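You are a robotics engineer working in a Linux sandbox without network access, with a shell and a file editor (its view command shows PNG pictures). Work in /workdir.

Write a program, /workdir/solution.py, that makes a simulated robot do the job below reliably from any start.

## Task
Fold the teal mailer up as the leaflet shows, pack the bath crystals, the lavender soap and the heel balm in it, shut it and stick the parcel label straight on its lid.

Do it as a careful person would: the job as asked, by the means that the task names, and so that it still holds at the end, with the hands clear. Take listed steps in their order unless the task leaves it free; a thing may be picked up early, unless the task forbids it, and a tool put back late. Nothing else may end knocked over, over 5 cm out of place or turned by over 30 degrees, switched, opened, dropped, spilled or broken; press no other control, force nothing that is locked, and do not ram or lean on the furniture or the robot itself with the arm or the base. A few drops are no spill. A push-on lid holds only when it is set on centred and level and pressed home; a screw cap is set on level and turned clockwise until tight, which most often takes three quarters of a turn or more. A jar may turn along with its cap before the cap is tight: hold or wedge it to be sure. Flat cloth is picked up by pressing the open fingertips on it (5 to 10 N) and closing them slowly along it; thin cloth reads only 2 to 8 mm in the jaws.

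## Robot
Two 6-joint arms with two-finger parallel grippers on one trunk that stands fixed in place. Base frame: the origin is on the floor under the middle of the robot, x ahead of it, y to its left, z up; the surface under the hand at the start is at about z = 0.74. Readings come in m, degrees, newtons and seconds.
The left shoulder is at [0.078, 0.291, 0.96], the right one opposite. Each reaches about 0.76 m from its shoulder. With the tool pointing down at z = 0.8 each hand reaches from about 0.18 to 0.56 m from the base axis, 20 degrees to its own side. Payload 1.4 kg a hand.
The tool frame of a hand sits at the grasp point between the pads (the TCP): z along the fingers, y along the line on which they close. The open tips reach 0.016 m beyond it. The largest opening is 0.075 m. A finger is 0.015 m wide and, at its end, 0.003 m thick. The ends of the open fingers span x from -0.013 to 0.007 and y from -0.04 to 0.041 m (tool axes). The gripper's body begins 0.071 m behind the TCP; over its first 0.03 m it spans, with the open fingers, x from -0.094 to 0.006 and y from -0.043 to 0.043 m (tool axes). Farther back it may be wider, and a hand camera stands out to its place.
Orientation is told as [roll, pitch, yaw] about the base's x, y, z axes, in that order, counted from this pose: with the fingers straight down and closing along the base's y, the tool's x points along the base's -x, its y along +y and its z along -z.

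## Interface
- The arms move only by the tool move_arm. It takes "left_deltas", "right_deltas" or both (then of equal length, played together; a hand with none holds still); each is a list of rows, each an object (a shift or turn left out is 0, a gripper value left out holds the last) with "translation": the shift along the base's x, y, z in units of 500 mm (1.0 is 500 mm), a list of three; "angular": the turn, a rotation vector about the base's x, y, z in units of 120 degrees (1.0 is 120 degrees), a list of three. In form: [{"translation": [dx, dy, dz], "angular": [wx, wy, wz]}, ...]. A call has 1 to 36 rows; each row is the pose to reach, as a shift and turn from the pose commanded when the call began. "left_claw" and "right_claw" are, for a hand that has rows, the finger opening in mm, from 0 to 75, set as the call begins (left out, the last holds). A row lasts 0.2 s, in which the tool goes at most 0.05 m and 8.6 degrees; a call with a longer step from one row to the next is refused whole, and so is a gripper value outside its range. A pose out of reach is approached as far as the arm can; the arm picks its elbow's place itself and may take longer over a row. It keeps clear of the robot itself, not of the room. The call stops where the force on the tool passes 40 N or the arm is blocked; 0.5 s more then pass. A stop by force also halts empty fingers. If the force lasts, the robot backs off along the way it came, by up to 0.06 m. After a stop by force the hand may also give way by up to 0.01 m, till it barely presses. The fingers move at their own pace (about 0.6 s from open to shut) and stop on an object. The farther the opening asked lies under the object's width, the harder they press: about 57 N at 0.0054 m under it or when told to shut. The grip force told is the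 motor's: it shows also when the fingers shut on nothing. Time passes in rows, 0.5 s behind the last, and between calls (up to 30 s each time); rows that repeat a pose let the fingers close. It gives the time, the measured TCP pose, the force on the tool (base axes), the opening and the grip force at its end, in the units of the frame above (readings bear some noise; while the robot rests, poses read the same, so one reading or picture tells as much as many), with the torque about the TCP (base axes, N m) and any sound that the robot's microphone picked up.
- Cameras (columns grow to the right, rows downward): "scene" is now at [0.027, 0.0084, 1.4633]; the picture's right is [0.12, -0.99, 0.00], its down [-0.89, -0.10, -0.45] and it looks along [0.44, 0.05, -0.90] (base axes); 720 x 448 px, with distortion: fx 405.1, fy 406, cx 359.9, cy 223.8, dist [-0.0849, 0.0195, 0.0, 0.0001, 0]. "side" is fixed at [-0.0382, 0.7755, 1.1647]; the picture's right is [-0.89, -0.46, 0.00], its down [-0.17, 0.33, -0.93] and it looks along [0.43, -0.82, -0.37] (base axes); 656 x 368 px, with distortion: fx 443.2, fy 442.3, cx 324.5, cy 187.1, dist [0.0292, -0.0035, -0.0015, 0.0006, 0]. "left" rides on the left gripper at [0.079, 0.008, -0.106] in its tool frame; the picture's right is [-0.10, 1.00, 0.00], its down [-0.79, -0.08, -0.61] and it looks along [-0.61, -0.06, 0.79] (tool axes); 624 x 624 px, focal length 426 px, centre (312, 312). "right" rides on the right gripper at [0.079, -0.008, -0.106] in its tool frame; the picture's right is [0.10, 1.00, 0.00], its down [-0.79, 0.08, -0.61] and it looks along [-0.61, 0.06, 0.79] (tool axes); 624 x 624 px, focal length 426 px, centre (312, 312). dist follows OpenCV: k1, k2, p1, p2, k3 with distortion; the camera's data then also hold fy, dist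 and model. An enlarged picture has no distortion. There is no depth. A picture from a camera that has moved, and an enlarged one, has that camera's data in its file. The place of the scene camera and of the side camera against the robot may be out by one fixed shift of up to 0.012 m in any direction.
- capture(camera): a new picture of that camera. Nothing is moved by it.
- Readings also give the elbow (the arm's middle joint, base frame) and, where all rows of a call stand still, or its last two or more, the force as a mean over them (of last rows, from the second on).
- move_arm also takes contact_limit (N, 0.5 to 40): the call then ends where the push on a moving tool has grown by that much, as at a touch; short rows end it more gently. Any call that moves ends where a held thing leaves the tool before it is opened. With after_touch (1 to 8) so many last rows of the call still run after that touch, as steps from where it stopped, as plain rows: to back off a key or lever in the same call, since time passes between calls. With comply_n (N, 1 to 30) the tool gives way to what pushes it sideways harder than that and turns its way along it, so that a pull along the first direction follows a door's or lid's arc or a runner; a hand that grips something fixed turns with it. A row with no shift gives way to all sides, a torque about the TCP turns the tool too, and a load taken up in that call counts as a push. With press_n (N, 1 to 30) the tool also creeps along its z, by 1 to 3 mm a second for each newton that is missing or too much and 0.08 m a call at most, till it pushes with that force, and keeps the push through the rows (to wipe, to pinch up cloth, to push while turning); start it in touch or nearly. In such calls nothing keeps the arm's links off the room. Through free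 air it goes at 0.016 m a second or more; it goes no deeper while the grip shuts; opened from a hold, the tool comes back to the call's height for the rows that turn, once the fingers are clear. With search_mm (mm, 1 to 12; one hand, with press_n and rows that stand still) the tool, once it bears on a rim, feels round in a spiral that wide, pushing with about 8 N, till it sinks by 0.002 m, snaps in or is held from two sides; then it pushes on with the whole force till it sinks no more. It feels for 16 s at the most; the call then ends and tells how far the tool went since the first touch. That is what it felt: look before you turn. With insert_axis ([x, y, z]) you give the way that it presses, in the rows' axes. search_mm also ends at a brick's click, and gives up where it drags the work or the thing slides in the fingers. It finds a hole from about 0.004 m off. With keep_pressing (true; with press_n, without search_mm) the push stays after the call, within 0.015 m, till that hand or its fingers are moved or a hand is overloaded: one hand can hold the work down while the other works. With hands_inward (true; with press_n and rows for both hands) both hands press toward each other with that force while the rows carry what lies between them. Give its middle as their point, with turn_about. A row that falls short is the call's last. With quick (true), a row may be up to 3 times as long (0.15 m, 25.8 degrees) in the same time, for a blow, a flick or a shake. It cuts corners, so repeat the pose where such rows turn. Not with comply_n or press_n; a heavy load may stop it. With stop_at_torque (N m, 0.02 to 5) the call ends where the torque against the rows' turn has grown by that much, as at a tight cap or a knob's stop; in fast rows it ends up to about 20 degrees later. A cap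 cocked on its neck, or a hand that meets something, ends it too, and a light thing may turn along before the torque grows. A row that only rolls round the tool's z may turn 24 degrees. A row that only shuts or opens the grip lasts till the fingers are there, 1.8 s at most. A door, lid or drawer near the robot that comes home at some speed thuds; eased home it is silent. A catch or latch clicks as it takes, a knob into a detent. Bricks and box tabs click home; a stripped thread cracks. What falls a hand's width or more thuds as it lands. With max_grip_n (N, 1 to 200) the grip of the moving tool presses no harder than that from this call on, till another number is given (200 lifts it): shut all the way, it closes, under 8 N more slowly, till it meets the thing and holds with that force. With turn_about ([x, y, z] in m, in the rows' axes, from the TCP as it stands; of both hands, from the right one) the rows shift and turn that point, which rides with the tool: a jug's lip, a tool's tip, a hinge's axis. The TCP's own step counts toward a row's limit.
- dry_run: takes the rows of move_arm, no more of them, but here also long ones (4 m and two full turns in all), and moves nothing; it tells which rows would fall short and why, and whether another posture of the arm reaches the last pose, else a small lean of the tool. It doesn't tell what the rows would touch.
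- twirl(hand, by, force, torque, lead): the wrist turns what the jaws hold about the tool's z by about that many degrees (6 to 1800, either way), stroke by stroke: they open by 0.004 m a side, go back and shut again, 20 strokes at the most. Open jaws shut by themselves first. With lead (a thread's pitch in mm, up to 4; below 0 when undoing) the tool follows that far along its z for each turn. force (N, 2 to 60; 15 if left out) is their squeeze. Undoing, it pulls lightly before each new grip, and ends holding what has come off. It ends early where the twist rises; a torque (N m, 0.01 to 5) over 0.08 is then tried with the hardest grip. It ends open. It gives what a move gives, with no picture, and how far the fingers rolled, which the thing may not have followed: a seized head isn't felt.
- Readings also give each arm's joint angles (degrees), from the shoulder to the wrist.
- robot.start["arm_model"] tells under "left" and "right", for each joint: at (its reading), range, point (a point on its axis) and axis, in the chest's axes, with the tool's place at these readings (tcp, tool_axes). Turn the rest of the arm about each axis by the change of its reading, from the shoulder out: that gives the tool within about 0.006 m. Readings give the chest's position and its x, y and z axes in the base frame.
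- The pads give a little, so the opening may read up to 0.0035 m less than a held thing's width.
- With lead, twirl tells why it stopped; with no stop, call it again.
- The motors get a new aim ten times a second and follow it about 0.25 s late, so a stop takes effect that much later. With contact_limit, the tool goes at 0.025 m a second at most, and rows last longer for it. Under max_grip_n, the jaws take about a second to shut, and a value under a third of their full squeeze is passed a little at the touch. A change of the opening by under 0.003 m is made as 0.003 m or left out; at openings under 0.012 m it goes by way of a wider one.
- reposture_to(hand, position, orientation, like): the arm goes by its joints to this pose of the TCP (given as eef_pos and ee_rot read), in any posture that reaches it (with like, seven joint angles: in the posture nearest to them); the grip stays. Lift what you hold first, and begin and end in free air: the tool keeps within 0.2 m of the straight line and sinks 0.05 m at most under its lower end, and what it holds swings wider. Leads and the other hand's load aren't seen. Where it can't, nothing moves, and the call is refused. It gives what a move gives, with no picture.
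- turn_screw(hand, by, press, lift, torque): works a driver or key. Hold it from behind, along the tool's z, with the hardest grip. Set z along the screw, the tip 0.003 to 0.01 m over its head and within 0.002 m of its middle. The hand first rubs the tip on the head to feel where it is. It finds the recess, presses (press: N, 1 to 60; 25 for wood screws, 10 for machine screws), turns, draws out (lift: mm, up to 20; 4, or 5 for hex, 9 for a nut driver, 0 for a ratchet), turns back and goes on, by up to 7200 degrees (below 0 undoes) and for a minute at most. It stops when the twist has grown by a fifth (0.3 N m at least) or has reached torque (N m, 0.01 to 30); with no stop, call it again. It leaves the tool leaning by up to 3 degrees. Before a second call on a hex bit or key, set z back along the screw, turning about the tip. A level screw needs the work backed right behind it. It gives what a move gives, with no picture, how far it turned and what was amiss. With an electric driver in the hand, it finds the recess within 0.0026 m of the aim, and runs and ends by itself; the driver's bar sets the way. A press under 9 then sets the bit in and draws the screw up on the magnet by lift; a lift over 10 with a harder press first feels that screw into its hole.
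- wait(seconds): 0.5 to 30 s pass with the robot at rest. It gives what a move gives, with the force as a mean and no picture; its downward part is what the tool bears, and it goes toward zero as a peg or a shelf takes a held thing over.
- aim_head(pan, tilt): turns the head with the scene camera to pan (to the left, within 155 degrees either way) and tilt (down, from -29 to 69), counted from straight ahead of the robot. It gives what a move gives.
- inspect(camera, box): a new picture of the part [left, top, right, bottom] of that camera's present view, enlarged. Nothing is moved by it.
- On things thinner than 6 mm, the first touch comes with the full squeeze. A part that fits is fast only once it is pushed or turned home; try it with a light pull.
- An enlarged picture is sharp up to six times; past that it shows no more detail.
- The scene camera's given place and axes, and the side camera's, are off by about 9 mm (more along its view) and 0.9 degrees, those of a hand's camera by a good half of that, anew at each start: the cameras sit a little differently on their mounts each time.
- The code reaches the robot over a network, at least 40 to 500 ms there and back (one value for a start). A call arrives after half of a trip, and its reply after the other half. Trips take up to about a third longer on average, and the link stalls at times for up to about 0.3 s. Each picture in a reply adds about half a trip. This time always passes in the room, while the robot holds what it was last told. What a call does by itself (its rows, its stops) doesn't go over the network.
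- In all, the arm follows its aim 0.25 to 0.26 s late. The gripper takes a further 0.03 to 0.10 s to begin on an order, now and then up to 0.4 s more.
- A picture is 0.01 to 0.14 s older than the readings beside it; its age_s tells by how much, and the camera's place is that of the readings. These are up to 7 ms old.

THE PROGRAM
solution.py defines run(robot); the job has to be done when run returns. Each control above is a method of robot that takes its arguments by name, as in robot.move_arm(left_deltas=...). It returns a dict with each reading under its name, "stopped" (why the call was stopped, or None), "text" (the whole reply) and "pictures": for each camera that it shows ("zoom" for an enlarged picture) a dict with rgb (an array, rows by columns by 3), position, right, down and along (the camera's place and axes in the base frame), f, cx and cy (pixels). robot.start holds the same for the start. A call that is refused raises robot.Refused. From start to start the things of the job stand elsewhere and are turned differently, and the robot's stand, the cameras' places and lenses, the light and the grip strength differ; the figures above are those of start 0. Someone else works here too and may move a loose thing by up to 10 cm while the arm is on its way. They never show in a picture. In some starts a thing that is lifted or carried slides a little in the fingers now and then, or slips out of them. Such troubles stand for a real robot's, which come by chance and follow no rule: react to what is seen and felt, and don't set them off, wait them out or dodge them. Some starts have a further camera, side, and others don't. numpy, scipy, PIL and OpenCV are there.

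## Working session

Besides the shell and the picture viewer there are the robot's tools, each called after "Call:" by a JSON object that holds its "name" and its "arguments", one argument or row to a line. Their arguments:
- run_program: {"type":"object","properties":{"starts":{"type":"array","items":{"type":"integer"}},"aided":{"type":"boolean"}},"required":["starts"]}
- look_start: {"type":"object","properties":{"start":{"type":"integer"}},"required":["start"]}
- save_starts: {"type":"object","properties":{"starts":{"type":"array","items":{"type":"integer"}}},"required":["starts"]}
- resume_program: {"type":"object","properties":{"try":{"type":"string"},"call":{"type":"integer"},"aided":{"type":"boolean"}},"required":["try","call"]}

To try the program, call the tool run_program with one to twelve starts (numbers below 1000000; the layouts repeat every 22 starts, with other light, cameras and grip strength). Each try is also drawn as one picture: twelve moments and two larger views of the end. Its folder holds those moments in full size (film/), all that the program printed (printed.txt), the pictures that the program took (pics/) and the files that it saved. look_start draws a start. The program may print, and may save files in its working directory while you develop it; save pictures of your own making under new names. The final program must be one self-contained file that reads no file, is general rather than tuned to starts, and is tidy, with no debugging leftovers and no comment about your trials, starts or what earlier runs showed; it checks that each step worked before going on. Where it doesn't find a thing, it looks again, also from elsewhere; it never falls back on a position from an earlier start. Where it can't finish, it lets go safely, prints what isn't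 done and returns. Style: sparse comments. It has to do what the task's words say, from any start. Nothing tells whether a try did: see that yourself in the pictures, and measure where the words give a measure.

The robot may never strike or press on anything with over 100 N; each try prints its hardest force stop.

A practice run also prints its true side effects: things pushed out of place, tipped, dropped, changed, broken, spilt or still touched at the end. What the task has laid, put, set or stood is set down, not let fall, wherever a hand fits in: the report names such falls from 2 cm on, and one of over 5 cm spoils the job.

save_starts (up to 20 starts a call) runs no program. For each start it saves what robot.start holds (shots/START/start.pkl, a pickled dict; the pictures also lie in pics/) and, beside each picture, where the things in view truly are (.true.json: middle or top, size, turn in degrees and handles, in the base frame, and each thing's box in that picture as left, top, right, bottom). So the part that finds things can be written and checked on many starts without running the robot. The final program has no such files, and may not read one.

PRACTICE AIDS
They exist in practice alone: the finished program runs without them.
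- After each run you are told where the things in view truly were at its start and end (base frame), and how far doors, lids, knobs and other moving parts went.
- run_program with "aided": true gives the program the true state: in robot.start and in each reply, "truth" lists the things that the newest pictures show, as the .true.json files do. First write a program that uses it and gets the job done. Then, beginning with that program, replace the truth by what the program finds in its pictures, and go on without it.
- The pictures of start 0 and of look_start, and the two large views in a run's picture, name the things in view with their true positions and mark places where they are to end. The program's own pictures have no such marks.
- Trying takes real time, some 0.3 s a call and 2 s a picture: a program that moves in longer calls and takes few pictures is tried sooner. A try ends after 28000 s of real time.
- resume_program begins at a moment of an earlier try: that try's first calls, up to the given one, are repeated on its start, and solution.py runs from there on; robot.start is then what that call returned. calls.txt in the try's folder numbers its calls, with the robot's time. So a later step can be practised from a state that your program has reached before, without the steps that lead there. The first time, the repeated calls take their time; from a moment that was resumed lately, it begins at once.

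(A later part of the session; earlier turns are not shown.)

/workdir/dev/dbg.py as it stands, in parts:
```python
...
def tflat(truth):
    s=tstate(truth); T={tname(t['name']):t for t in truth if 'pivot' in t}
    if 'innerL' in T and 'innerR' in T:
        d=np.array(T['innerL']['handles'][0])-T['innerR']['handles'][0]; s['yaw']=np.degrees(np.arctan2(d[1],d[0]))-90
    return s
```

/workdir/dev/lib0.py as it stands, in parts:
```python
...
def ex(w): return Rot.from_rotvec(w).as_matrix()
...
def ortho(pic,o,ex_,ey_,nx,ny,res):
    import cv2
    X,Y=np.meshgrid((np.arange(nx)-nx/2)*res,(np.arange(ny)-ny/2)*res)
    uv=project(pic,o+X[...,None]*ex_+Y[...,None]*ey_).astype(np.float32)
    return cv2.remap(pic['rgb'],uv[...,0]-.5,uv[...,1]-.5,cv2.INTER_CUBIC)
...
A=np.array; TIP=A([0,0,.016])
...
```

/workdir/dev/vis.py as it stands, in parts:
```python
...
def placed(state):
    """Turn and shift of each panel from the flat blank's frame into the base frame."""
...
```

```bash
cd /workdir; cat dev/lib0.py; cat dev/vis.py; cat dev/dbg.py; cat dev/load.py; cat dev/mont.py
```

```text
import numpy as np, os, pickle, time
from scipy.spatial.transform import Rotation as Rot
np.set_printoptions(precision=4,suppress=True,linewidth=200)
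R0=np.diag([-1.,1,-1])
def rpy(r,p,y): return Rot.from_euler('xyz',[r,p,y],degrees=True).as_matrix()@R0
def rv(R): return Rot.from_matrix(R).as_rotvec()
def ex(w): return Rot.from_rotvec(w).as_matrix()
class Bot:
    def __init__(s,robot):
        s.r=robot; s.last=robot.start; s.n=0
        s.cmd={h:s.meas(h) for h in('left','right')}
    def meas(s,h): return np.array(s.last[h+'_eef_pos']),rpy(*s.last[h+'_ee_rot'])
    def call(s,name,**k):
        r=getattr(s.r,name)(**k); s.n+=1
        if 'left_eef_pos' in r: s.last=r
        return r
    def move(s,left=None,right=None,step=0.03,astep=7,hold=0,**kw):
        P={h:w for h,w in(('left',left),('right',right)) if w is not None}
        n=1
        for h,(p,R) in P.items():
            p0,Ra=s.cmd[h]
            n=max(n,int(np.ceil(np.linalg.norm(p-p0)/step)),int(np.ceil(np.degrees(np.linalg.norm(rv(R@Ra.T)))/astep)))
        for h,(p,R) in P.items():
            p0,Ra=s.cmd[h]; w=rv(R@Ra.T)
            kw[h+'_deltas']=[{'translation':list((p-p0)*min(i,n)/n/.5),'angular':list(np.degrees(w)*min(i,n)/n/120)} for i in range(1,n+1+hold)]
            s.cmd[h]=(np.array(p,float),R)
        r=s.call('move_arm',**kw)
        for h in P:
            p,R=s.meas(h)
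            print(s.n,h,'cmd',s.cmd[h][0],'err mm',np.round((p-s.cmd[h][0])*1e3,1),'deg',np.round(np.degrees(rv(R@s.cmd[h][1].T)),1),'F',r[h+'_ft_force'],r['stopped'],'t',r['time_s'])
        return r
JI=[0,1,3,4,5,6]
class Arm:
    def __init__(s,start,h):
        m=start['arm_model'][h]; c=np.array(start['chest position'])
        s.q0=np.radians(np.array(m['at'])[JI]); s.lim=np.radians(np.array(m['range'])[JI])
        s.pt=np.array(m['point'])[JI]+c; ax=np.array(m['axis'])[JI]; s.ax=ax/np.linalg.norm(ax,axis=1)[:,None]
        s.p=np.array(m['tcp'])+c; s.R=Rot.from_matrix(np.array(m['tool_axes']).T).as_matrix()
    def fk(s,q,full=False):
        R=np.eye(3); t=np.zeros(3); P=[];A=[]
        for i in range(6):
            P.append(R@s.pt[i]+t); A.append(R@s.ax[i])
            E=ex(s.ax[i]*(q[i]-s.q0[i])); t=t+R@(s.pt[i]-E@s.pt[i]); R=R@E
        p=R@s.p+t; Rt=R@s.R
        if not full: return p,Rt
        P=np.array(P);A=np.array(A)
        return p,Rt,np.vstack([np.cross(A,p-P).T,A.T]),P
    def ik(s,p,R,q=None,it=60):
        q=(s.q0 if q is None else q).copy(); W=np.array([1,1,1,.2,.2,.2])
        for _ in range(it):
            a,B,J,_=s.fk(q,True); e=np.r_[p-a,rv(R@B.T)]*W
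            if np.linalg.norm(e)<1e-4: break
            J=J*W[:,None]; d=J.T@np.linalg.solve(J@J.T+1e-4*np.eye(6),e)
            q=np.clip(q+d*min(1,.4/np.abs(d).max()),s.lim[:,0],s.lim[:,1])
        return q,np.linalg.norm(e)
def project(pic,P):
    d=np.asarray(P,float)-pic['position']; z=d@pic['along']; x=d@pic['right']/z; y=d@pic['down']/z
    if 'dist' in pic:
        k1,k2,p1,p2,k3=pic['dist']; r=x*x+y*y; g=1+k1*r+k2*r*r+k3*r**3
        x,y=x*g+2*p1*x*y+p2*(r+2*x*x),y*g+p1*(r+2*y*y)+2*p2*x*y
    return np.stack([pic['f']*x+pic['cx'],pic.get('fy',pic['f'])*y+pic['cy']],-1)
def ortho(pic,o,ex_,ey_,nx,ny,res):
    import cv2
    X,Y=np.meshgrid((np.arange(nx)-nx/2)*res,(np.arange(ny)-ny/2)*res)
    uv=project(pic,o+X[...,None]*ex_+Y[...,None]*ey_).astype(np.float32)
    return cv2.remap(pic['rgb'],uv[...,0]-.5,uv[...,1]-.5,cv2.INTER_CUBIC)
def loadpic(f):
    import cv2,json
    p={k:(np.array(v) if isinstance(v,list) else v) for k,v in json.load(open(f[:-4]+'.json')).items()}
    p['rgb']=cv2.imread(f)[...,::-1].copy(); return p
A=np.array; TIP=A([0,0,.016])
def ang(b):
    o={}
    for t in b.truth:
        if 'now' in t: o[''.join(w[0] for w in t['name'].split()[2:])]=t['now']
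        if t['name']=='teal mailer': o['M']='%d,%d,%d/%d/%d'%(*np.round(b.F.T@(t['centre']-b.o)*1e3),t['yaw'],t['tilt'])
    return ' '.join(f'{k}={v}' for k,v in sorted(o.items()) if k=='M' or abs(v)>.5)
def frame(b):
    t=[t for t in b.truth if t['name']=='teal mailer'][0]
    a=np.radians(t['yaw']+90); return A([t['centre'][0],t['centre'][1],.74]),ex([0,0,a])
def ori(z,x):
    z=A(z,float);z/=np.linalg.norm(z);x=A(x,float);x-=z*(x@z);x/=np.linalg.norm(x);return np.c_[x,np.cross(z,x),z]
class B2(Bot):
    def __init__(s,robot):
        super().__init__(robot); s.truth=robot.start.get('truth',[]); s.o,s.F=frame(s); s.st=pickle.load(open('/workdir/shots/%d/start.pkl'%int(os.getcwd().split('start')[1].split('_')[0]),'rb')); s.pics=s.st['pictures']; s.arm={h:Arm(s.st,h) for h in s.cmd}
    def call(s,name,**k):
        r=super().call(name,**k); s.truth=r.get('truth',s.truth); return r
    def go(s,h,p,R,tip=TIP,step=.03,hold=0,**kw):
        R=s.F@R; p=s.o+s.F@A(p,float)-R@tip
        if 'claw' in kw: kw[h+'_claw']=kw.pop('claw')
        p0,Ra=s.cmd[h]
        q,e=s.arm[h].ik(p,R,np.radians(A(s.last[h+'_joint angles'])[JI]))
        if e>.002: print('IK FAIL',np.degrees(q).round(),e); raise SystemExit
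        n=max(1,int(np.ceil(np.linalg.norm(p-p0)/step)),int(np.ceil(np.degrees(np.linalg.norm(rv(R@Ra.T)))/8)))
        w=rv(R@Ra.T)
        kw[h+'_deltas']=[{'translation':list((p-p0)*min(i,n)/n/.5),'angular':list(np.degrees(w)*min(i,n)/n/120)} for i in range(1,n+1+hold)]
        r=s.call('move_arm',**kw); pm,Rm=s.meas(h); s.cmd[h]=(p,R)
        if r['stopped']:
            d=p-p0; f=np.clip((pm-p0)@d/(d@d+1e-12),0,1); s.cmd[h]=(p0+f*d,ex(w*f)@Ra)
        L=lambda p,R:np.round(s.F.T@(p+R@tip-s.o)*1e3,1)
        print(s.n,h[0],'%d,%d,%d'%tuple(np.round(L(*s.cmd[h]))),'at %.0f,%.0f,%.0f'%tuple(L(pm,Rm)),'F%.0f,%.0f,%.0f'%tuple(s.F.T@r[h+'_ft_force']),'w%.0f'%(1e3*r[h+'_gripper_width']),(r['stopped'] or '')[:16],ang(s),*[l for l in r['text'].split('\n') if not l.startswith(('left_','right_','time_s','chest','head','left joints','right joints','stopped'))])
        return L(pm,Rm)/1e3
    def shot(s,cam='side',P=(0,0,.03),half=110):
        pic=s.r.start['pictures'][cam] if not hasattr(s,'pics') else s.pics[cam]
        u=project(pic,s.o+s.F@A(P)); H,W=pic['rgb'].shape[:2]
        return s.call('inspect',camera=cam,box=[max(0,int(u[0]-half)),max(0,int(u[1]-half*.6)),min(W,int(u[0]+half)),min(H,int(u[1]+half*.6))])
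import cv2
from scipy import ndimage
CARD = 0.0028
TABLE = 0.74


def mirrored(half):
    return half + [(u, -v) for u, v in half[::-1]]


def blank():
    """Panels of the flat blank in mm: parent, point on the crease, crease axis, outline."""
    p = {
        'base': (None, None, None, mirrored([(-59, 98), (59, 98)])),
        'front': ('base', (-59, 0), (0, 1), mirrored([(-111, 0), (-114, 8), (-122, 11), (-122, 95), (-59, 95)])),
        'back': ('base', (59, 0), (0, -1), mirrored([(59, 95), (122, 95)])),
        'lid': ('back', (122, 0), (0, -1), mirrored([(122, 87.3), (235.5, 87.3)])),
        'tuck': ('lid', (235.5, 0), (0, -1), mirrored([(235.5, 82), (272, 82), (281, 79.5), (288.5, 72), (291.5, 62)])),
    }
    ear = [(61, 95), (62, 145), (65, 149), (104, 149), (118, 123), (120, 95)]
    side = {
        'fear': ('front', 95, [(-u, v) for u, v in ear]),
        'bear': ('back', 95, ear),
        'outer': ('base', 98, [(-60.3, 98), (-60.3, 161.3), (60.3, 161.3), (60.3, 98)]),
        'top': ('outer', 161.3, [(-56, 161.3), (-56, 168), (56, 168), (56, 161.3)]),
        'inner': ('top', 168, [(-56, 168), (-53, 228.5), (53, 228.5), (56, 168)]),
        'wing': ('lid', 87.3, [(124, 87.3), (127, 100), (133, 111), (143, 122), (157, 132), (171, 140.3),
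                               (210, 140.3), (228, 87.3)]),
    }
    for s, tag in ((1, 'L'), (-1, 'R')):
        for name, (parent, v0, poly) in side.items():
            p[name + tag] = (parent if parent in p else parent + tag, (0, s * v0), (s, 0), [(u, s * v) for u, v in poly])
    out = {}
    for name, (parent, at, axis, poly) in p.items():
        poly = np.array(poly) / 1000
        if cv2.contourArea(poly.astype(np.float32), True) < 0:
            poly = poly[::-1]
        out[name] = (parent, None if at is None else np.r_[np.array(at) / 1000, 0], None if at is None else np.r_[axis, 0.], poly)
    return out


PANELS = blank()


def in_polygon(poly, pts):
    a, b = poly[:, None], np.roll(poly, -1, 0)[:, None]
    cross = (a[..., 1] > pts[:, 1]) != (b[..., 1] > pts[:, 1])
    at = a[..., 0] + (pts[:, 1] - a[..., 1]) * (b[..., 0] - a[..., 0]) / (b[..., 1] - a[..., 1] + 1e-12)
    return (cross & (pts[:, 0] < at)).sum(0) % 2 == 1


def rim_samples(gap=0.004):
    out = {}
    for name, (_, _, _, poly) in PANELS.items():
        pts, normals = [], []
        for a, b in zip(poly, np.roll(poly, -1, 0)):
            size = np.linalg.norm(b - a)
            n = int(size / gap)
            for k in range(n):
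                pts.append(a + (b - a) * (k + .5) / n)
                normals.append([(b - a)[1] / size, -(b - a)[0] / size])
        out[name] = (np.c_[pts, np.zeros(len(pts))], np.c_[normals, np.zeros(len(pts))])
    return out


RIMS = rim_samples()


def placed(state):
    """Turn and shift of each panel from the flat blank's frame into the base frame."""
    out = {'base': (ex([0, 0, np.radians(state['yaw'])]), np.array([state['x'], state['y'], TABLE + CARD / 2]))}
    for name, (parent, at, axis, _) in PANELS.items():
        if parent:
            R, t = out[parent]
            E = ex(axis * np.radians(state.get(name, 0)))
            out[name] = (R @ E, t + R @ (at - E @ at))
    return out


def ray_hits(frames, eye, pts, skip=None):
    """Least fraction of the way from eye to pts at which a panel is met."""
    best = np.full(len(pts), np.inf)
    for name, (R, t) in frames.items():
        if name == skip:
            continue
        e, d = (eye - t) @ R, (pts - eye) @ R
        with np.errstate(divide='ignore', invalid='ignore'):
            k = (np.sign(e[2]) * CARD / 2 - e[2]) / d[:, 2]
        k = np.nan_to_num(k, posinf=-1, neginf=-1)
        hit = (k > 0) & in_polygon(PANELS[name][3], e[:2] + k[:, None] * d[:, :2])
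        best = np.where(hit, np.minimum(best, k), best)
    return best


def tealness(rgb):
    f = rgb.astype(np.float32)
    return np.minimum(f[..., 1], f[..., 2] * 1.15) - f[..., 0]


def teal_mask(rgb):
    f = cv2.GaussianBlur(rgb.astype(np.float32), (0, 0), .8)
    r, g, b = f[..., 0], f[..., 1], f[..., 2]
    return (g > 1.45 * r + 6) & (b > 1.25 * r + 4) & (g > .75 * b) & (b > .65 * g)


def sample(img, uv):
    return ndimage.map_coordinates(img, [uv[..., 1] - .5, uv[..., 0] - .5], order=1, mode='nearest')


def moved_camera(pic, d):
    E = ex(d[3:])
    return dict(pic, position=pic['position'] + d[:3], right=E @ pic['right'], down=E @ pic['down'], along=E @ pic['along'])


def outline(state, pic):
    """Points of the mailer's outline as seen in pic: panel, place on it and image normal."""
    frames = placed(state)
    eye = pic['position']
    h, w = pic['rgb'].shape[:2]
    out = []
    for name, (R, t) in frames.items():
        pts, nrm = RIMS[name]
        face = [0, 0, np.sign((eye - t) @ R[:, 2]) * CARD / 2]
        P = (pts + face) @ R.T + t
        N = nrm @ R.T
        T = np.cross(R[:, 2], N)
        view = P - eye
        out_dir = np.cross(T, view)
        out_dir /= np.linalg.norm(out_dir, axis=1)[:, None]
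        facing = (out_dir * N).sum(1)
        out_dir *= np.sign(facing)[:, None]
        uv = project(pic, P)
        ok = (view @ pic['along'] > .03) & (uv > 4).all(1) & (uv < [w - 4, h - 4]).all(1) & (np.abs(facing) > .12)
        ok &= ray_hits(frames, eye, P, name) > .995
        for far in (.0015, .005):
            ok &= np.isinf(ray_hits(frames, eye, P + out_dir * far))
        tan = project(pic, P + T * .001) - uv
        n = np.c_[tan[:, 1], -tan[:, 0]]
        n *= (np.sign(((project(pic, P + out_dir * .001) - uv) * n).sum(1)) / (np.linalg.norm(n, axis=1) + 1e-9))[:, None]
        out.append((name, (pts + face)[ok], uv[ok], n[ok]))
    return out


def find_edges(pic, uv, n, reach):
    """Nearest fall from teal to something else along each normal."""
    if 'teal' not in pic:
        pic['teal'] = cv2.GaussianBlur(tealness(pic['rgb']), (0, 0), .7)
        pic['mask'] = teal_mask(pic['rgb']).astype(np.float32)
    steps = np.arange(-reach - 4, reach + 4.01, .5)
    line = uv[:, None] + steps[:, None] * n[:, None]
    prof, mask = sample(pic['teal'], line), sample(pic['mask'], line)
    fall = (prof[:, 6:-10] - prof[:, 10:-6])
    good = (mask[:, 2:-14] > .5) & (mask[:, 16:] < .5) & (fall > 6) & (fall > .25 * prof[:, 2:-14])
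    good[:, 1:-1] &= (fall[:, 1:-1] >= fall[:, :-2]) & (fall[:, 1:-1] > fall[:, 2:])
    good[:, [0, -1]] = False
    at = steps[8:-8]
    k = np.where(good, np.abs(at), 1e9).argmin(1).clip(1, len(at) - 2)
    i = np.arange(len(uv))
    a, b, c = fall[i, k - 1], fall[i, k], fall[i, k + 1]
    off = at[k] + .25 * (a - c) / np.minimum(a - 2 * b + c, -1e-6)
    return uv + off[:, None] * n, good.any(1)


def fit(apply, x0, sigma, reaches=(24, 16, 10, 6, 4, 3), noise=2.0):
    """Fit parameters x so that the outlines of apply(x) = [(state, pic), ...] lie on teal edges."""
    x0, sigma = np.array(x0, float), np.array(sigma, float)
    x = x0.copy()
    for reach in reaches:
        seen, total = [], 0
        for state, pic in apply(x):
            parts = []
            for name, local, uv, n in outline(state, pic):
                total += len(uv)
                if len(uv):
                    found, ok = find_edges(pic, uv, n, reach)
                    parts.append((name, local[ok], found[ok], n[ok]))
            seen.append(parts)

        def misses(x):
            out = [np.zeros(0)]
            for (state, pic), parts in zip(apply(x), seen):
                frames = placed(state)
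                for name, local, found, n in parts:
                    R, t = frames[name]
                    out.append(((project(pic, local @ R.T + t) - found) * n).sum(1))
            return np.concatenate(out)

        e = misses(x)
        J = np.array([(misses(x + d * sigma * 1e-3) - e) * 1e3 for d in np.eye(len(x))]).T
        z, dz = (x - x0) / sigma, np.zeros(len(x))
        for _ in range(6):
            w = 1 / (1 + ((e + J @ dz) / max(.7, reach / 4)) ** 2) ** 2 / noise ** 2
            H = (J.T * w) @ J + np.eye(len(x))
            dz = -np.linalg.solve(H, (J.T * w) @ e + z)
        x = x + dz * sigma
    e = e + J @ dz
    return x, np.sqrt(np.diag(np.linalg.inv(H))) * sigma, (np.abs(e) < 1.5).sum(), total
def overlay(state,pic,f=None):
    im=pic['rgb'].copy()
    for name,(R,t) in placed(state).items():
        P=np.c_[PANELS[name][3],np.zeros(len(PANELS[name][3]))]@R.T+t
        if ((P-pic['position'])@pic['along']).min()<.02: continue
        cv2.polylines(im,[np.round((project(pic,P)-.5)*8).astype(np.int32)],True,(255,0,0),1,cv2.LINE_AA,3)
    if f: cv2.imwrite(f,im[...,::-1])
    return im
SHORT={'front wall':'front','back wall':'back','lid':'lid','front ear':'fear','back ear':'bear','outer wall':'outer','wall top':'top','inner wall':'inner','lid wing':'wing'}
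def tname(n):
    n=n[12:]; tag=''
    if n.startswith('left '): n,tag=n[5:],'L'
    if n.startswith('right '): n,tag=n[6:],'R'
    return SHORT.get(n,'tuck' if 'tuck' in n or 'flap' in n else n)+tag
def tstate(truth):
    s={}
    for t in truth:
        if t['name']=='teal mailer': s.update(x=t['centre'][0],y=t['centre'][1],yaw=t['yaw']+90,tilt=t['tilt'])
        if 'now' in t: s[tname(t['name'])]=t['now']
    return s
def tflat(truth):
    s=tstate(truth); T={tname(t['name']):t for t in truth if 'pivot' in t}
    if 'innerL' in T and 'innerR' in T:
        d=np.array(T['innerL']['handles'][0])-T['innerR']['handles'][0]; s['yaw']=np.degrees(np.arctan2(d[1],d[0]))-90
    return s
for _f in ('lib0','vis','dbg'): exec(open('/workdir/dev/'+_f+'.py').read())
import sys,cv2,numpy as np,glob,os
# usage: mont.py cols width files...
cols=int(sys.argv[1]);W=int(sys.argv[2]);fs=sys.argv[3:]
I=[]
for f in fs:
    im=cv2.imread(f); s=W/im.shape[1]; im=cv2.resize(im,None,fx=s,fy=s,interpolation=cv2.INTER_AREA if s<1 else cv2.INTER_CUBIC)
    im=im[:,:W]; im=np.pad(im,((0,0),(0,W-im.shape[1]),(0,0)))
    cv2.putText(im,os.path.basename(f)[:-4],(3,14),0,.45,(0,0,255),1); I.append(im)
rows=[]
for i in range(0,len(I),cols):
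    r=I[i:i+cols];H=max(a.shape[0] for a in r)
    r=[np.pad(a,((0,H-a.shape[0]),(0,0),(0,0))) for a in r]+[np.zeros((H,W,3),np.uint8)]*(cols-len(r))
    rows.append(np.hstack(r))
cv2.imwrite('/workdir/pics/m.png',np.vstack(rows))
```

View /workdir/start0/pics/000_scene.png

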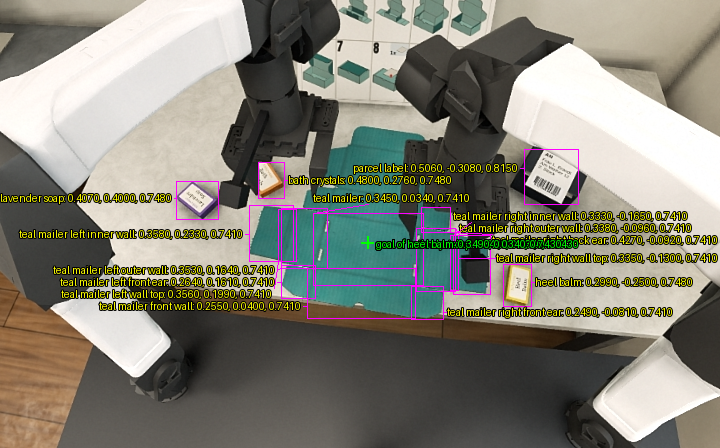

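View /workdir/start0/pics/000_side.png

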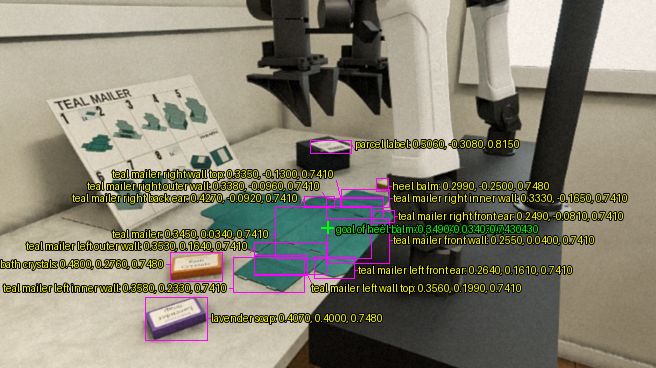

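```bash
cd /workdir; ls pics shots/0 shots/0/pics runs/015_start0 runs/015_start0/pics; cat shots/0/pics/*scene*.true.json | head -c 5000; cat solution.py | tail -60
```

```text
pics:
a.png
b.png
m.png
m0.png
m1.png

runs/015_start0:
cal.pkl
calls.txt
film
film.png
pics
printed.txt
solution.py

runs/015_start0/pics:
000_left.json
000_left.png
000_right.json
000_right.png
000_scene.json
000_scene.png
000_side.json
000_side.png
002_scene.json
002_scene.png
004_left.json
004_left.png
008_left.json
008_left.png
010_left.json
010_left.png
012_left.json
012_left.png
015_left.json
015_left.png
017_left.json
017_left.png
020_left.json
020_left.png
022_left.json
022_left.png
025_left.json
025_left.png
027_left.json
027_left.png
030_left.json
030_left.png
032_left.json
032_left.png
036_right.json
036_right.png
039_right.json
039_right.png
042_right.json
042_right.png
044_right.json
044_right.png
047_right.json
047_right.png
049_right.json
049_right.png
051_right.json
051_right.png
054_right.json
054_right.png
056_right.json
056_right.png
058_right.json
058_right.png
061_right.json
061_right.png
063_right.json
063_right.png

shots/0:
pics
start.pkl

shots/0/pics:
000_left.json
000_left.png
000_left.true.json
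000_right.json
000_right.png
000_right.true.json
000_scene.json
000_scene.png
000_scene.true.json
000_side.json
000_side.png
000_side.true.json
{"time_s": 0.0, "things": [{"name": "teal mailer", "centre": [0.345, 0.034, 0.741], "size": [0.196, 0.118, 0.003], "yaw": -94.0, "tilt": 0, "foot_top_z": [0.74, 0.743], "box": [313, 213, 423, 285]}, {"name": "bath crystals", "centre": [0.48, 0.276, 0.748], "size": [0.085, 0.052, 0.016], "yaw": -140.0, "tilt": 0, "foot_top_z": [0.74, 0.756], "box": [258, 162, 284, 198]}, {"name": "teal mailer inside", "top": [0.349, 0.034, 0.743], "size": [0.152, 0.091], "yaw": -94.0}, {"name": "lavender soap", "centre": [0.407, 0.4, 0.748], "size": [0.075, 0.048, 0.017], "yaw": 60.0, "tilt": 0, "foot_top_z": [0.74, 0.757], "box": [176, 181, 218, 219]}, {"name": "heel balm", "centre": [0.299, -0.25, 0.748], "size": [0.07, 0.04, 0.016], "yaw": -10.0, "tilt": 0, "foot_top_z": [0.74, 0.756], "box": [503, 264, 531, 306]}, {"name": "parcel label", "centre": [0.506, -0.308, 0.815], "size": [0.076, 0.1, 0.0], "yaw": -117.0, "tilt": 0, "foot_top_z": [0.814, 0.816], "box": [524, 149, 578, 204]}, {"name": "teal mailer right front ear", "centre": [0.249, -0.081, 0.741], "handles": [[0.252, -0.102, 0.741]], "moves": "turns", "axis": [-1.0, 0.06, 0.0], "pivot": [0.249, -0.055, 0.741], "now": -0.0, "shut_open": [90.0, 0.0], "box": [411, 286, 443, 319]}, {"name": "teal mailer right outer wall", "centre": [0.338, -0.096, 0.741], "moves": "turns", "axis": [-1.0, 0.06, 0.0], "pivot": [0.339, -0.064, 0.741], "now": -0.0, "shut_open": [90.0, 0.0], "box": [416, 228, 455, 291]}, {"name": "teal mailer right wall top", "centre": [0.335, -0.13, 0.741], "moves": "turns", "axis": [-1.0, 0.06, 0.0], "pivot": [0.336, -0.127, 0.741], "now": 0.0, "shut_open": [90.0, 0.0], "box":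 [450, 235, 458, 290]}, {"name": "teal mailer front wall", "centre": [0.255, 0.04, 0.741], "moves": "turns", "axis": [0.06, 1.0, 0.0], "pivot": [0.287, 0.038, 0.741], "now": 0.0, "shut_open": [90.0, 0.0], "box": [307, 268, 415, 318]}, {"name": "teal mailer left front ear", "centre": [0.264, 0.161, 0.741], "handles": [[0.269, 0.181, 0.741]], "moves": "turns", "axis": [1.0, -0.06, 0.0], "pivot": [0.26, 0.134, 0.741], "now": -0.0, "shut_open": [90.0, 0.0], "box": [281, 265, 315, 298]}, {"name": "teal mailer left outer wall", "centre": [0.353, 0.164, 0.741], "moves": "turns", "axis": [1.0, -0.06, 0.0], "pivot": [0.351, 0.132, 0.741], "now": -0.0, "shut_open": [90.0, 0.0], "box": [281, 208, 327, 268]}, {"name": "teal mailer right inner wall", "centre": [0.333, -0.165, 0.741], "handles": [[0.332, -0.188, 0.741]], "moves": "turns", "axis": [-1.0, 0.06, 0.0], "pivot": [0.335, -0.134, 0.741], "now": 0.0, "shut_open": [90.0, 0.0], "box": [453, 235, 490, 294]}, {"name": "teal mailer left wall top", "centre": [0.356, 0.199, 0.741], "moves": "turns", "axis": [1.0, -0.06, 0.0], "pivot": [0.355, 0.195, 0.741], "now": 0.0, "shut_open": [90.0, 0.0], "box": [278, 209, 296, 261]}, {"name": "teal mailer left inner wall", "centre": [0.358, 0.233, 0.741], "handles": [[0.359, 0.256, 0.741]], "moves": "turns", "axis": [1.0, -0.06, 0.0], "pivot": [0.356, 0.202, 0.741], "now": 0.0, "shut_open": [90.0, 0.0], "box": [249, 205, 293, 261]}, {"name": "teal mailer right back ear", "centre": [0.427, -0.092, 0.741], "handles": [[0.422, -0.113, 0.741]], "moves": "turns", "axis": [-1.0, 0.06, 0.0], "pivot": [0.431, -0.066, 0.741], "now": 0.0, "shut_open": [90.0, 0.0], "box": [421, 207, 450, 232]}]}    if 'dist' in pic:
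        k1,k2,p1,p2,k3=pic['dist']; r=x*x+y*y; g=1+k1*r+k2*r*r+k3*r**3
        x,y=x*g+2*p1*x*y+p2*(r+2*x*x),y*g+p1*(r+2*y*y)+2*p2*x*y
    return np.stack([pic['f']*x+pic['cx'],pic.get('fy',pic['f'])*y+pic['cy']],-1)
def ortho(pic,o,ex_,ey_,nx,ny,res):
    import cv2
    X,Y=np.meshgrid((np.arange(nx)-nx/2)*res,(np.arange(ny)-ny/2)*res)
    uv=project(pic,o+X[...,None]*ex_+Y[...,None]*ey_).astype(np.float32)
    return cv2.remap(pic['rgb'],uv[...,0]-.5,uv[...,1]-.5,cv2.INTER_CUBIC)
def loadpic(f):
    import cv2,json
    p={k:(np.array(v) if isinstance(v,list) else v) for k,v in json.load(open(f[:-4]+'.json')).items()}
    p['rgb']=cv2.imread(f)[...,::-1].copy(); return p
A=np.array; TIP=A([0,0,.016])
def ang(b):
    o={}
    for t in b.truth:
        if 'now' in t: o[''.join(w[0] for w in t['name'].split()[2:])]=t['now']
        if t['name']=='teal mailer': o['M']='%d,%d,%d/%d/%d'%(*np.round(b.F.T@(t['centre']-b.o)*1e3),t['yaw'],t['tilt'])
    return ' '.join(f'{k}={v}' for k,v in sorted(o.items()) if k=='M' or abs(v)>.5)
def frame(b):
    t=[t for t in b.truth if t['name']=='teal mailer'][0]
    a=np.radians(t['yaw']+90); return A([t['centre'][0],t['centre'][1],.74]),ex([0,0,a])
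def ori(z,x):
    z=A(z,float);z/=np.linalg.norm(z);x=A(x,float);x-=z*(x@z);x/=np.linalg.norm(x);return np.c_[x,np.cross(z,x),z]
class B2(Bot):
    def __init__(s,robot):
        super().__init__(robot); s.truth=robot.start.get('truth',[]); s.o,s.F=frame(s); s.st=pickle.load(open('/workdir/shots/%d/start.pkl'%int(os.getcwd().split('start')[1].split('_')[0]),'rb')); s.pics=s.st['pictures']; s.arm={h:Arm(s.st,h) for h in s.cmd}
    def call(s,name,**k):
        r=super().call(name,**k); s.truth=r.get('truth',s.truth); return r
    def go(s,h,p,R,tip=TIP,step=.03,hold=0,**kw):
        R=s.F@R; p=s.o+s.F@A(p,float)-R@tip
        if 'claw' in kw: kw[h+'_claw']=kw.pop('claw')
        p0,Ra=s.cmd[h]
        q,e=s.arm[h].ik(p,R,np.radians(A(s.last[h+'_joint angles'])[JI]))
        if e>.002: print('IK FAIL',np.degrees(q).round(),e); raise SystemExit
        n=max(1,int(np.ceil(np.linalg.norm(p-p0)/step)),int(np.ceil(np.degrees(np.linalg.norm(rv(R@Ra.T)))/8)))
        w=rv(R@Ra.T)
        kw[h+'_deltas']=[{'translation':list((p-p0)*min(i,n)/n/.5),'angular':list(np.degrees(w)*min(i,n)/n/120)} for i in range(1,n+1+hold)]
        r=s.call('move_arm',**kw); pm,Rm=s.meas(h); s.cmd[h]=(p,R)
        if r['stopped']:
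            d=p-p0; f=np.clip((pm-p0)@d/(d@d+1e-12),0,1); s.cmd[h]=(p0+f*d,ex(w*f)@Ra)
        L=lambda p,R:np.round(s.F.T@(p+R@tip-s.o)*1e3,1)
        print(s.n,h[0],'%d,%d,%d'%tuple(np.round(L(*s.cmd[h]))),'at %.0f,%.0f,%.0f'%tuple(L(pm,Rm)),'F%.0f,%.0f,%.0f'%tuple(s.F.T@r[h+'_ft_force']),'w%.0f'%(1e3*r[h+'_gripper_width']),(r['stopped'] or '')[:16],ang(s),*[l for l in r['text'].split('\n') if not l.startswith(('left_','right_','time_s','chest','head','left joints','right joints','stopped'))])
        return L(pm,Rm)/1e3
    def shot(s,cam='side',P=(0,0,.03),half=110):
        pic=s.r.start['pictures'][cam] if not hasattr(s,'pics') else s.pics[cam]
        u=project(pic,s.o+s.F@A(P)); H,W=pic['rgb'].shape[:2]
        return s.call('inspect',camera=cam,box=[max(0,int(u[0]-half)),max(0,int(u[1]-half*.6)),min(W,int(u[0]+half)),min(H,int(u[1]+half*.6))])
def run(robot):
    b=B2(robot); out=[]
    b.move(left=(A([.3,.45,1.0]),rpy(0,0,0)),right=(A([.3,-.45,1.0]),rpy(0,0,0)),step=.045,astep=8)
    r=b.call('capture',camera='scene'); out.append(('scene',r['pictures']['scene'],b.last,r['truth']))
    for h,s in (('left',1),('right',-1)):
        for i,(p,a) in enumerate((((.36,.12,.92),(0,0,0)),((.36,.12,.92),(0,0,0)),((.40,.15,.84),(0,0,0)),((.36,.12,.92),(0,0,0)),((.38,.12,.84),(0,0,-80)),((.45,.15,.84),(0,0,-130)),((.36,.12,.86),(0,0,50)),((.36,.0,.84),(-35,0,0)),((.4,.1,.84),(0,-35,0)),((.4,.1,.84),(0,-35,-70)),((.4,.1,.84),(0,20,0)),((.36,.12,.92),(0,0,0)))):
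            if i==1: b.move(**{h:(A([.33,.05*s+.03,.97]),rpy(5*s,5,10*s))},step=.045,astep=8)
            b.move(**{h:(A(p)*[1,s,1]+[0,.03,0],rpy(a[0]*s,a[1],a[2]*s))},step=.045,astep=8)
            r=b.call('capture',camera=h); out.append((h,r['pictures'][h],b.last,b.cmd[h]))
        b.move(**{h:(A([.3,.45*s,1.0]),rpy(0,0,0))},step=.045,astep=8)
    pickle.dump(out,open('cal.pkl','wb'))
```

```bash
cd /workdir; cat > dev/lay.py <<'E'
exec(open('/workdir/dev/load.py').read())
import json,glob
def alltruth(n):
    T={}
    for f in glob.glob(f'/workdir/shots/{n}/pics/*.true.json'):
        for t in json.load(open(f))['things']: T[t['name']]=t
    return T
if __name__=='__main__':
  tiles=[]
  for n in range(20):
    T=alltruth(n); st=pickle.load(open(f'shots/{n}/start.pkl','rb'))
    res=.0032; o=A([.5,0,.74])
    im=ortho(st['pictures']['scene'],o,A([0,-1.,0]),A([-1.,0,0]),380,220,res).copy()
    px=lambda P:np.round(np.c_[190-(P[:,1]-o[1])/res,110-(P[:,0]-o[0])/res]).astype(np.int32)
    s=tflat(list(T.values()))
    for name,(R,t) in placed(s).items():
        P=np.c_[PANELS[name][3],np.zeros(len(PANELS[name][3]))]@R.T+t
        cv2.polylines(im,[px(P)],True,(0,255,255),1)
    line=f"{n} M {s['x']:.3f} {s['y']:.3f} {s['yaw']:.0f} z{T['teal mailer']['foot_top_z'][0]} chest{np.round(st['chest position'],3)}"
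    for k,c in (('bath crystals',(255,120,0)),('lavender soap',(160,0,255)),('heel balm',(255,255,0)),('parcel label',(255,0,0))):
        if k in T:
            t=T[k]; R=ex([0,0,np.radians(t['yaw'])]); a,b=t['size'][:2]
            P=A([[a,b,0],[a,-b,0],[-a,-b,0],[-a,b,0]])/2@R.T+t['centre']
            cv2.polylines(im,[px(P)],True,c,2); line+=f" | {t['centre'][0]:.2f} {t['centre'][1]:.2f} {t['yaw']:.0f}"
        else: line+=' | -'
    print(line)
    cv2.putText(im,str(n),(3,16),0,.6,(255,0,0),2); tiles.append(im)
  cv2.imwrite('pics/m.png',np.vstack([np.hstack(tiles[i:i+4]) for i in range(0,20,4)])[...,::-1])
E
python dev/lay.py
```

```text
0 M 0.345 0.034 -3 z0.74 chest[ 0.   -0.    0.96] | 0.48 0.28 -140 | 0.41 0.40 60 | 0.30 -0.25 -10 | 0.51 -0.31 -117
1 M 0.469 -0.024 2 z0.74 chest[0.   0.   0.96] | 0.65 0.20 172 | 0.40 0.31 39 | 0.42 -0.33 36 | 0.64 -0.30 -100
2 M 0.460 -0.075 -20 z0.74 chest[0.   0.   0.96] | 0.61 0.22 -6 | 0.46 0.21 101 | 0.33 -0.37 -67 | 0.55 -0.35 -91
3 M 0.436 0.049 -30 z0.74 chest[-0.   -0.    0.96] | 0.62 0.35 -175 | 0.39 0.40 61 | 0.38 -0.28 94 | 0.52 -0.33 -87
4 M 0.464 0.093 34 z0.74 chest[ 0.   -0.    0.96] | 0.66 0.38 33 | 0.53 0.43 -21 | 0.45 -0.18 -79 | 0.68 -0.27 -62
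5 M 0.426 0.035 -3 z0.74 chest[-0.    0.    0.96] | 0.58 0.25 -57 | 0.32 0.25 111 | 0.38 -0.25 -150 | 0.45 -0.39 -111
6 M 0.402 0.114 -29 z0.74 chest[-0.   -0.    0.96] | 0.57 0.45 -167 | 0.67 0.30 116 | 0.56 -0.14 -167 | 0.57 -0.28 -122
7 M 0.430 0.100 -27 z0.74 chest[ 0.   -0.    0.96] | 0.45 0.39 62 | 0.65 0.34 -28 | 0.38 -0.38 -79 | 0.54 -0.32 -86
8 M 0.362 0.006 16 z0.74 chest[ 0.   -0.    0.96] | 0.54 0.29 -168 | 0.41 0.43 11 | 0.41 -0.35 74 | 0.53 -0.18 -119
9 M 0.392 0.098 -3 z0.74 chest[ 0.   -0.    0.96] | 0.55 0.48 148 | 0.58 0.33 148 | 0.46 -0.23 -18 | 0.59 -0.29 -50
10 M 0.444 0.053 2 z0.74 chest[-0.   -0.    0.96] | 0.58 0.31 137 | 0.42 0.36 74 | 0.43 -0.25 -126 | 0.55 -0.37 -120
11 M 0.405 -0.035 -23 z0.74 chest[ 0.   -0.    0.96] | 0.54 0.26 -107 | 0.57 0.36 87 | 0.46 -0.51 0 | 0.65 -0.33 -84
12 M 0.425 0.105 -30 z0.74 chest[0.   0.   0.96] | 0.51 0.41 -57 | 0.34 0.40 -18 | 0.34 -0.21 -136 | 0.49 -0.25 -57
13 M 0.404 -0.062 6 z0.74 chest[-0.    0.    0.96] | 0.57 0.25 -56 | 0.44 0.21 -40 | 0.33 -0.36 -93 | 0.56 -0.29 -108
14 M 0.410 0.072 -13 z0.74 chest[ 0.   -0.    0.96] | 0.46 0.39 -147 | 0.61 0.33 -55 | 0.34 -0.33 -79 | 0.56 -0.23 -118
15 M 0.393 0.082 -5 z0.74 chest[-0.    0.    0.96] | 0.65 0.32 -24 | 0.47 0.39 -75 | 0.45 -0.25 -52 | 0.60 -0.32 -65
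16 M 0.459 0.049 -17 z0.74 chest[ 0.   -0.    0.96] | 0.66 0.35 122 | 0.35 0.30 152 | 0.35 -0.33 -159 | 0.54 -0.32 -81
17 M 0.373 0.115 -10 z0.74 chest[-0.   -0.    0.96] | 0.60 0.31 131 | 0.46 0.40 144 | 0.40 -0.21 107 | 0.56 -0.30 -52
18 M 0.428 0.130 7 z0.74 chest[ 0.   -0.    0.96] | 0.66 0.39 46 | 0.40 0.45 -23 | 0.34 -0.20 144 | 0.58 -0.11 -109
19 M 0.397 0.082 7 z0.74 chest[ 0.   -0.    0.96] | 0.61 0.30 31 | 0.36 0.38 139 | 0.46 -0.30 -37 | 0.59 -0.22 -98
```

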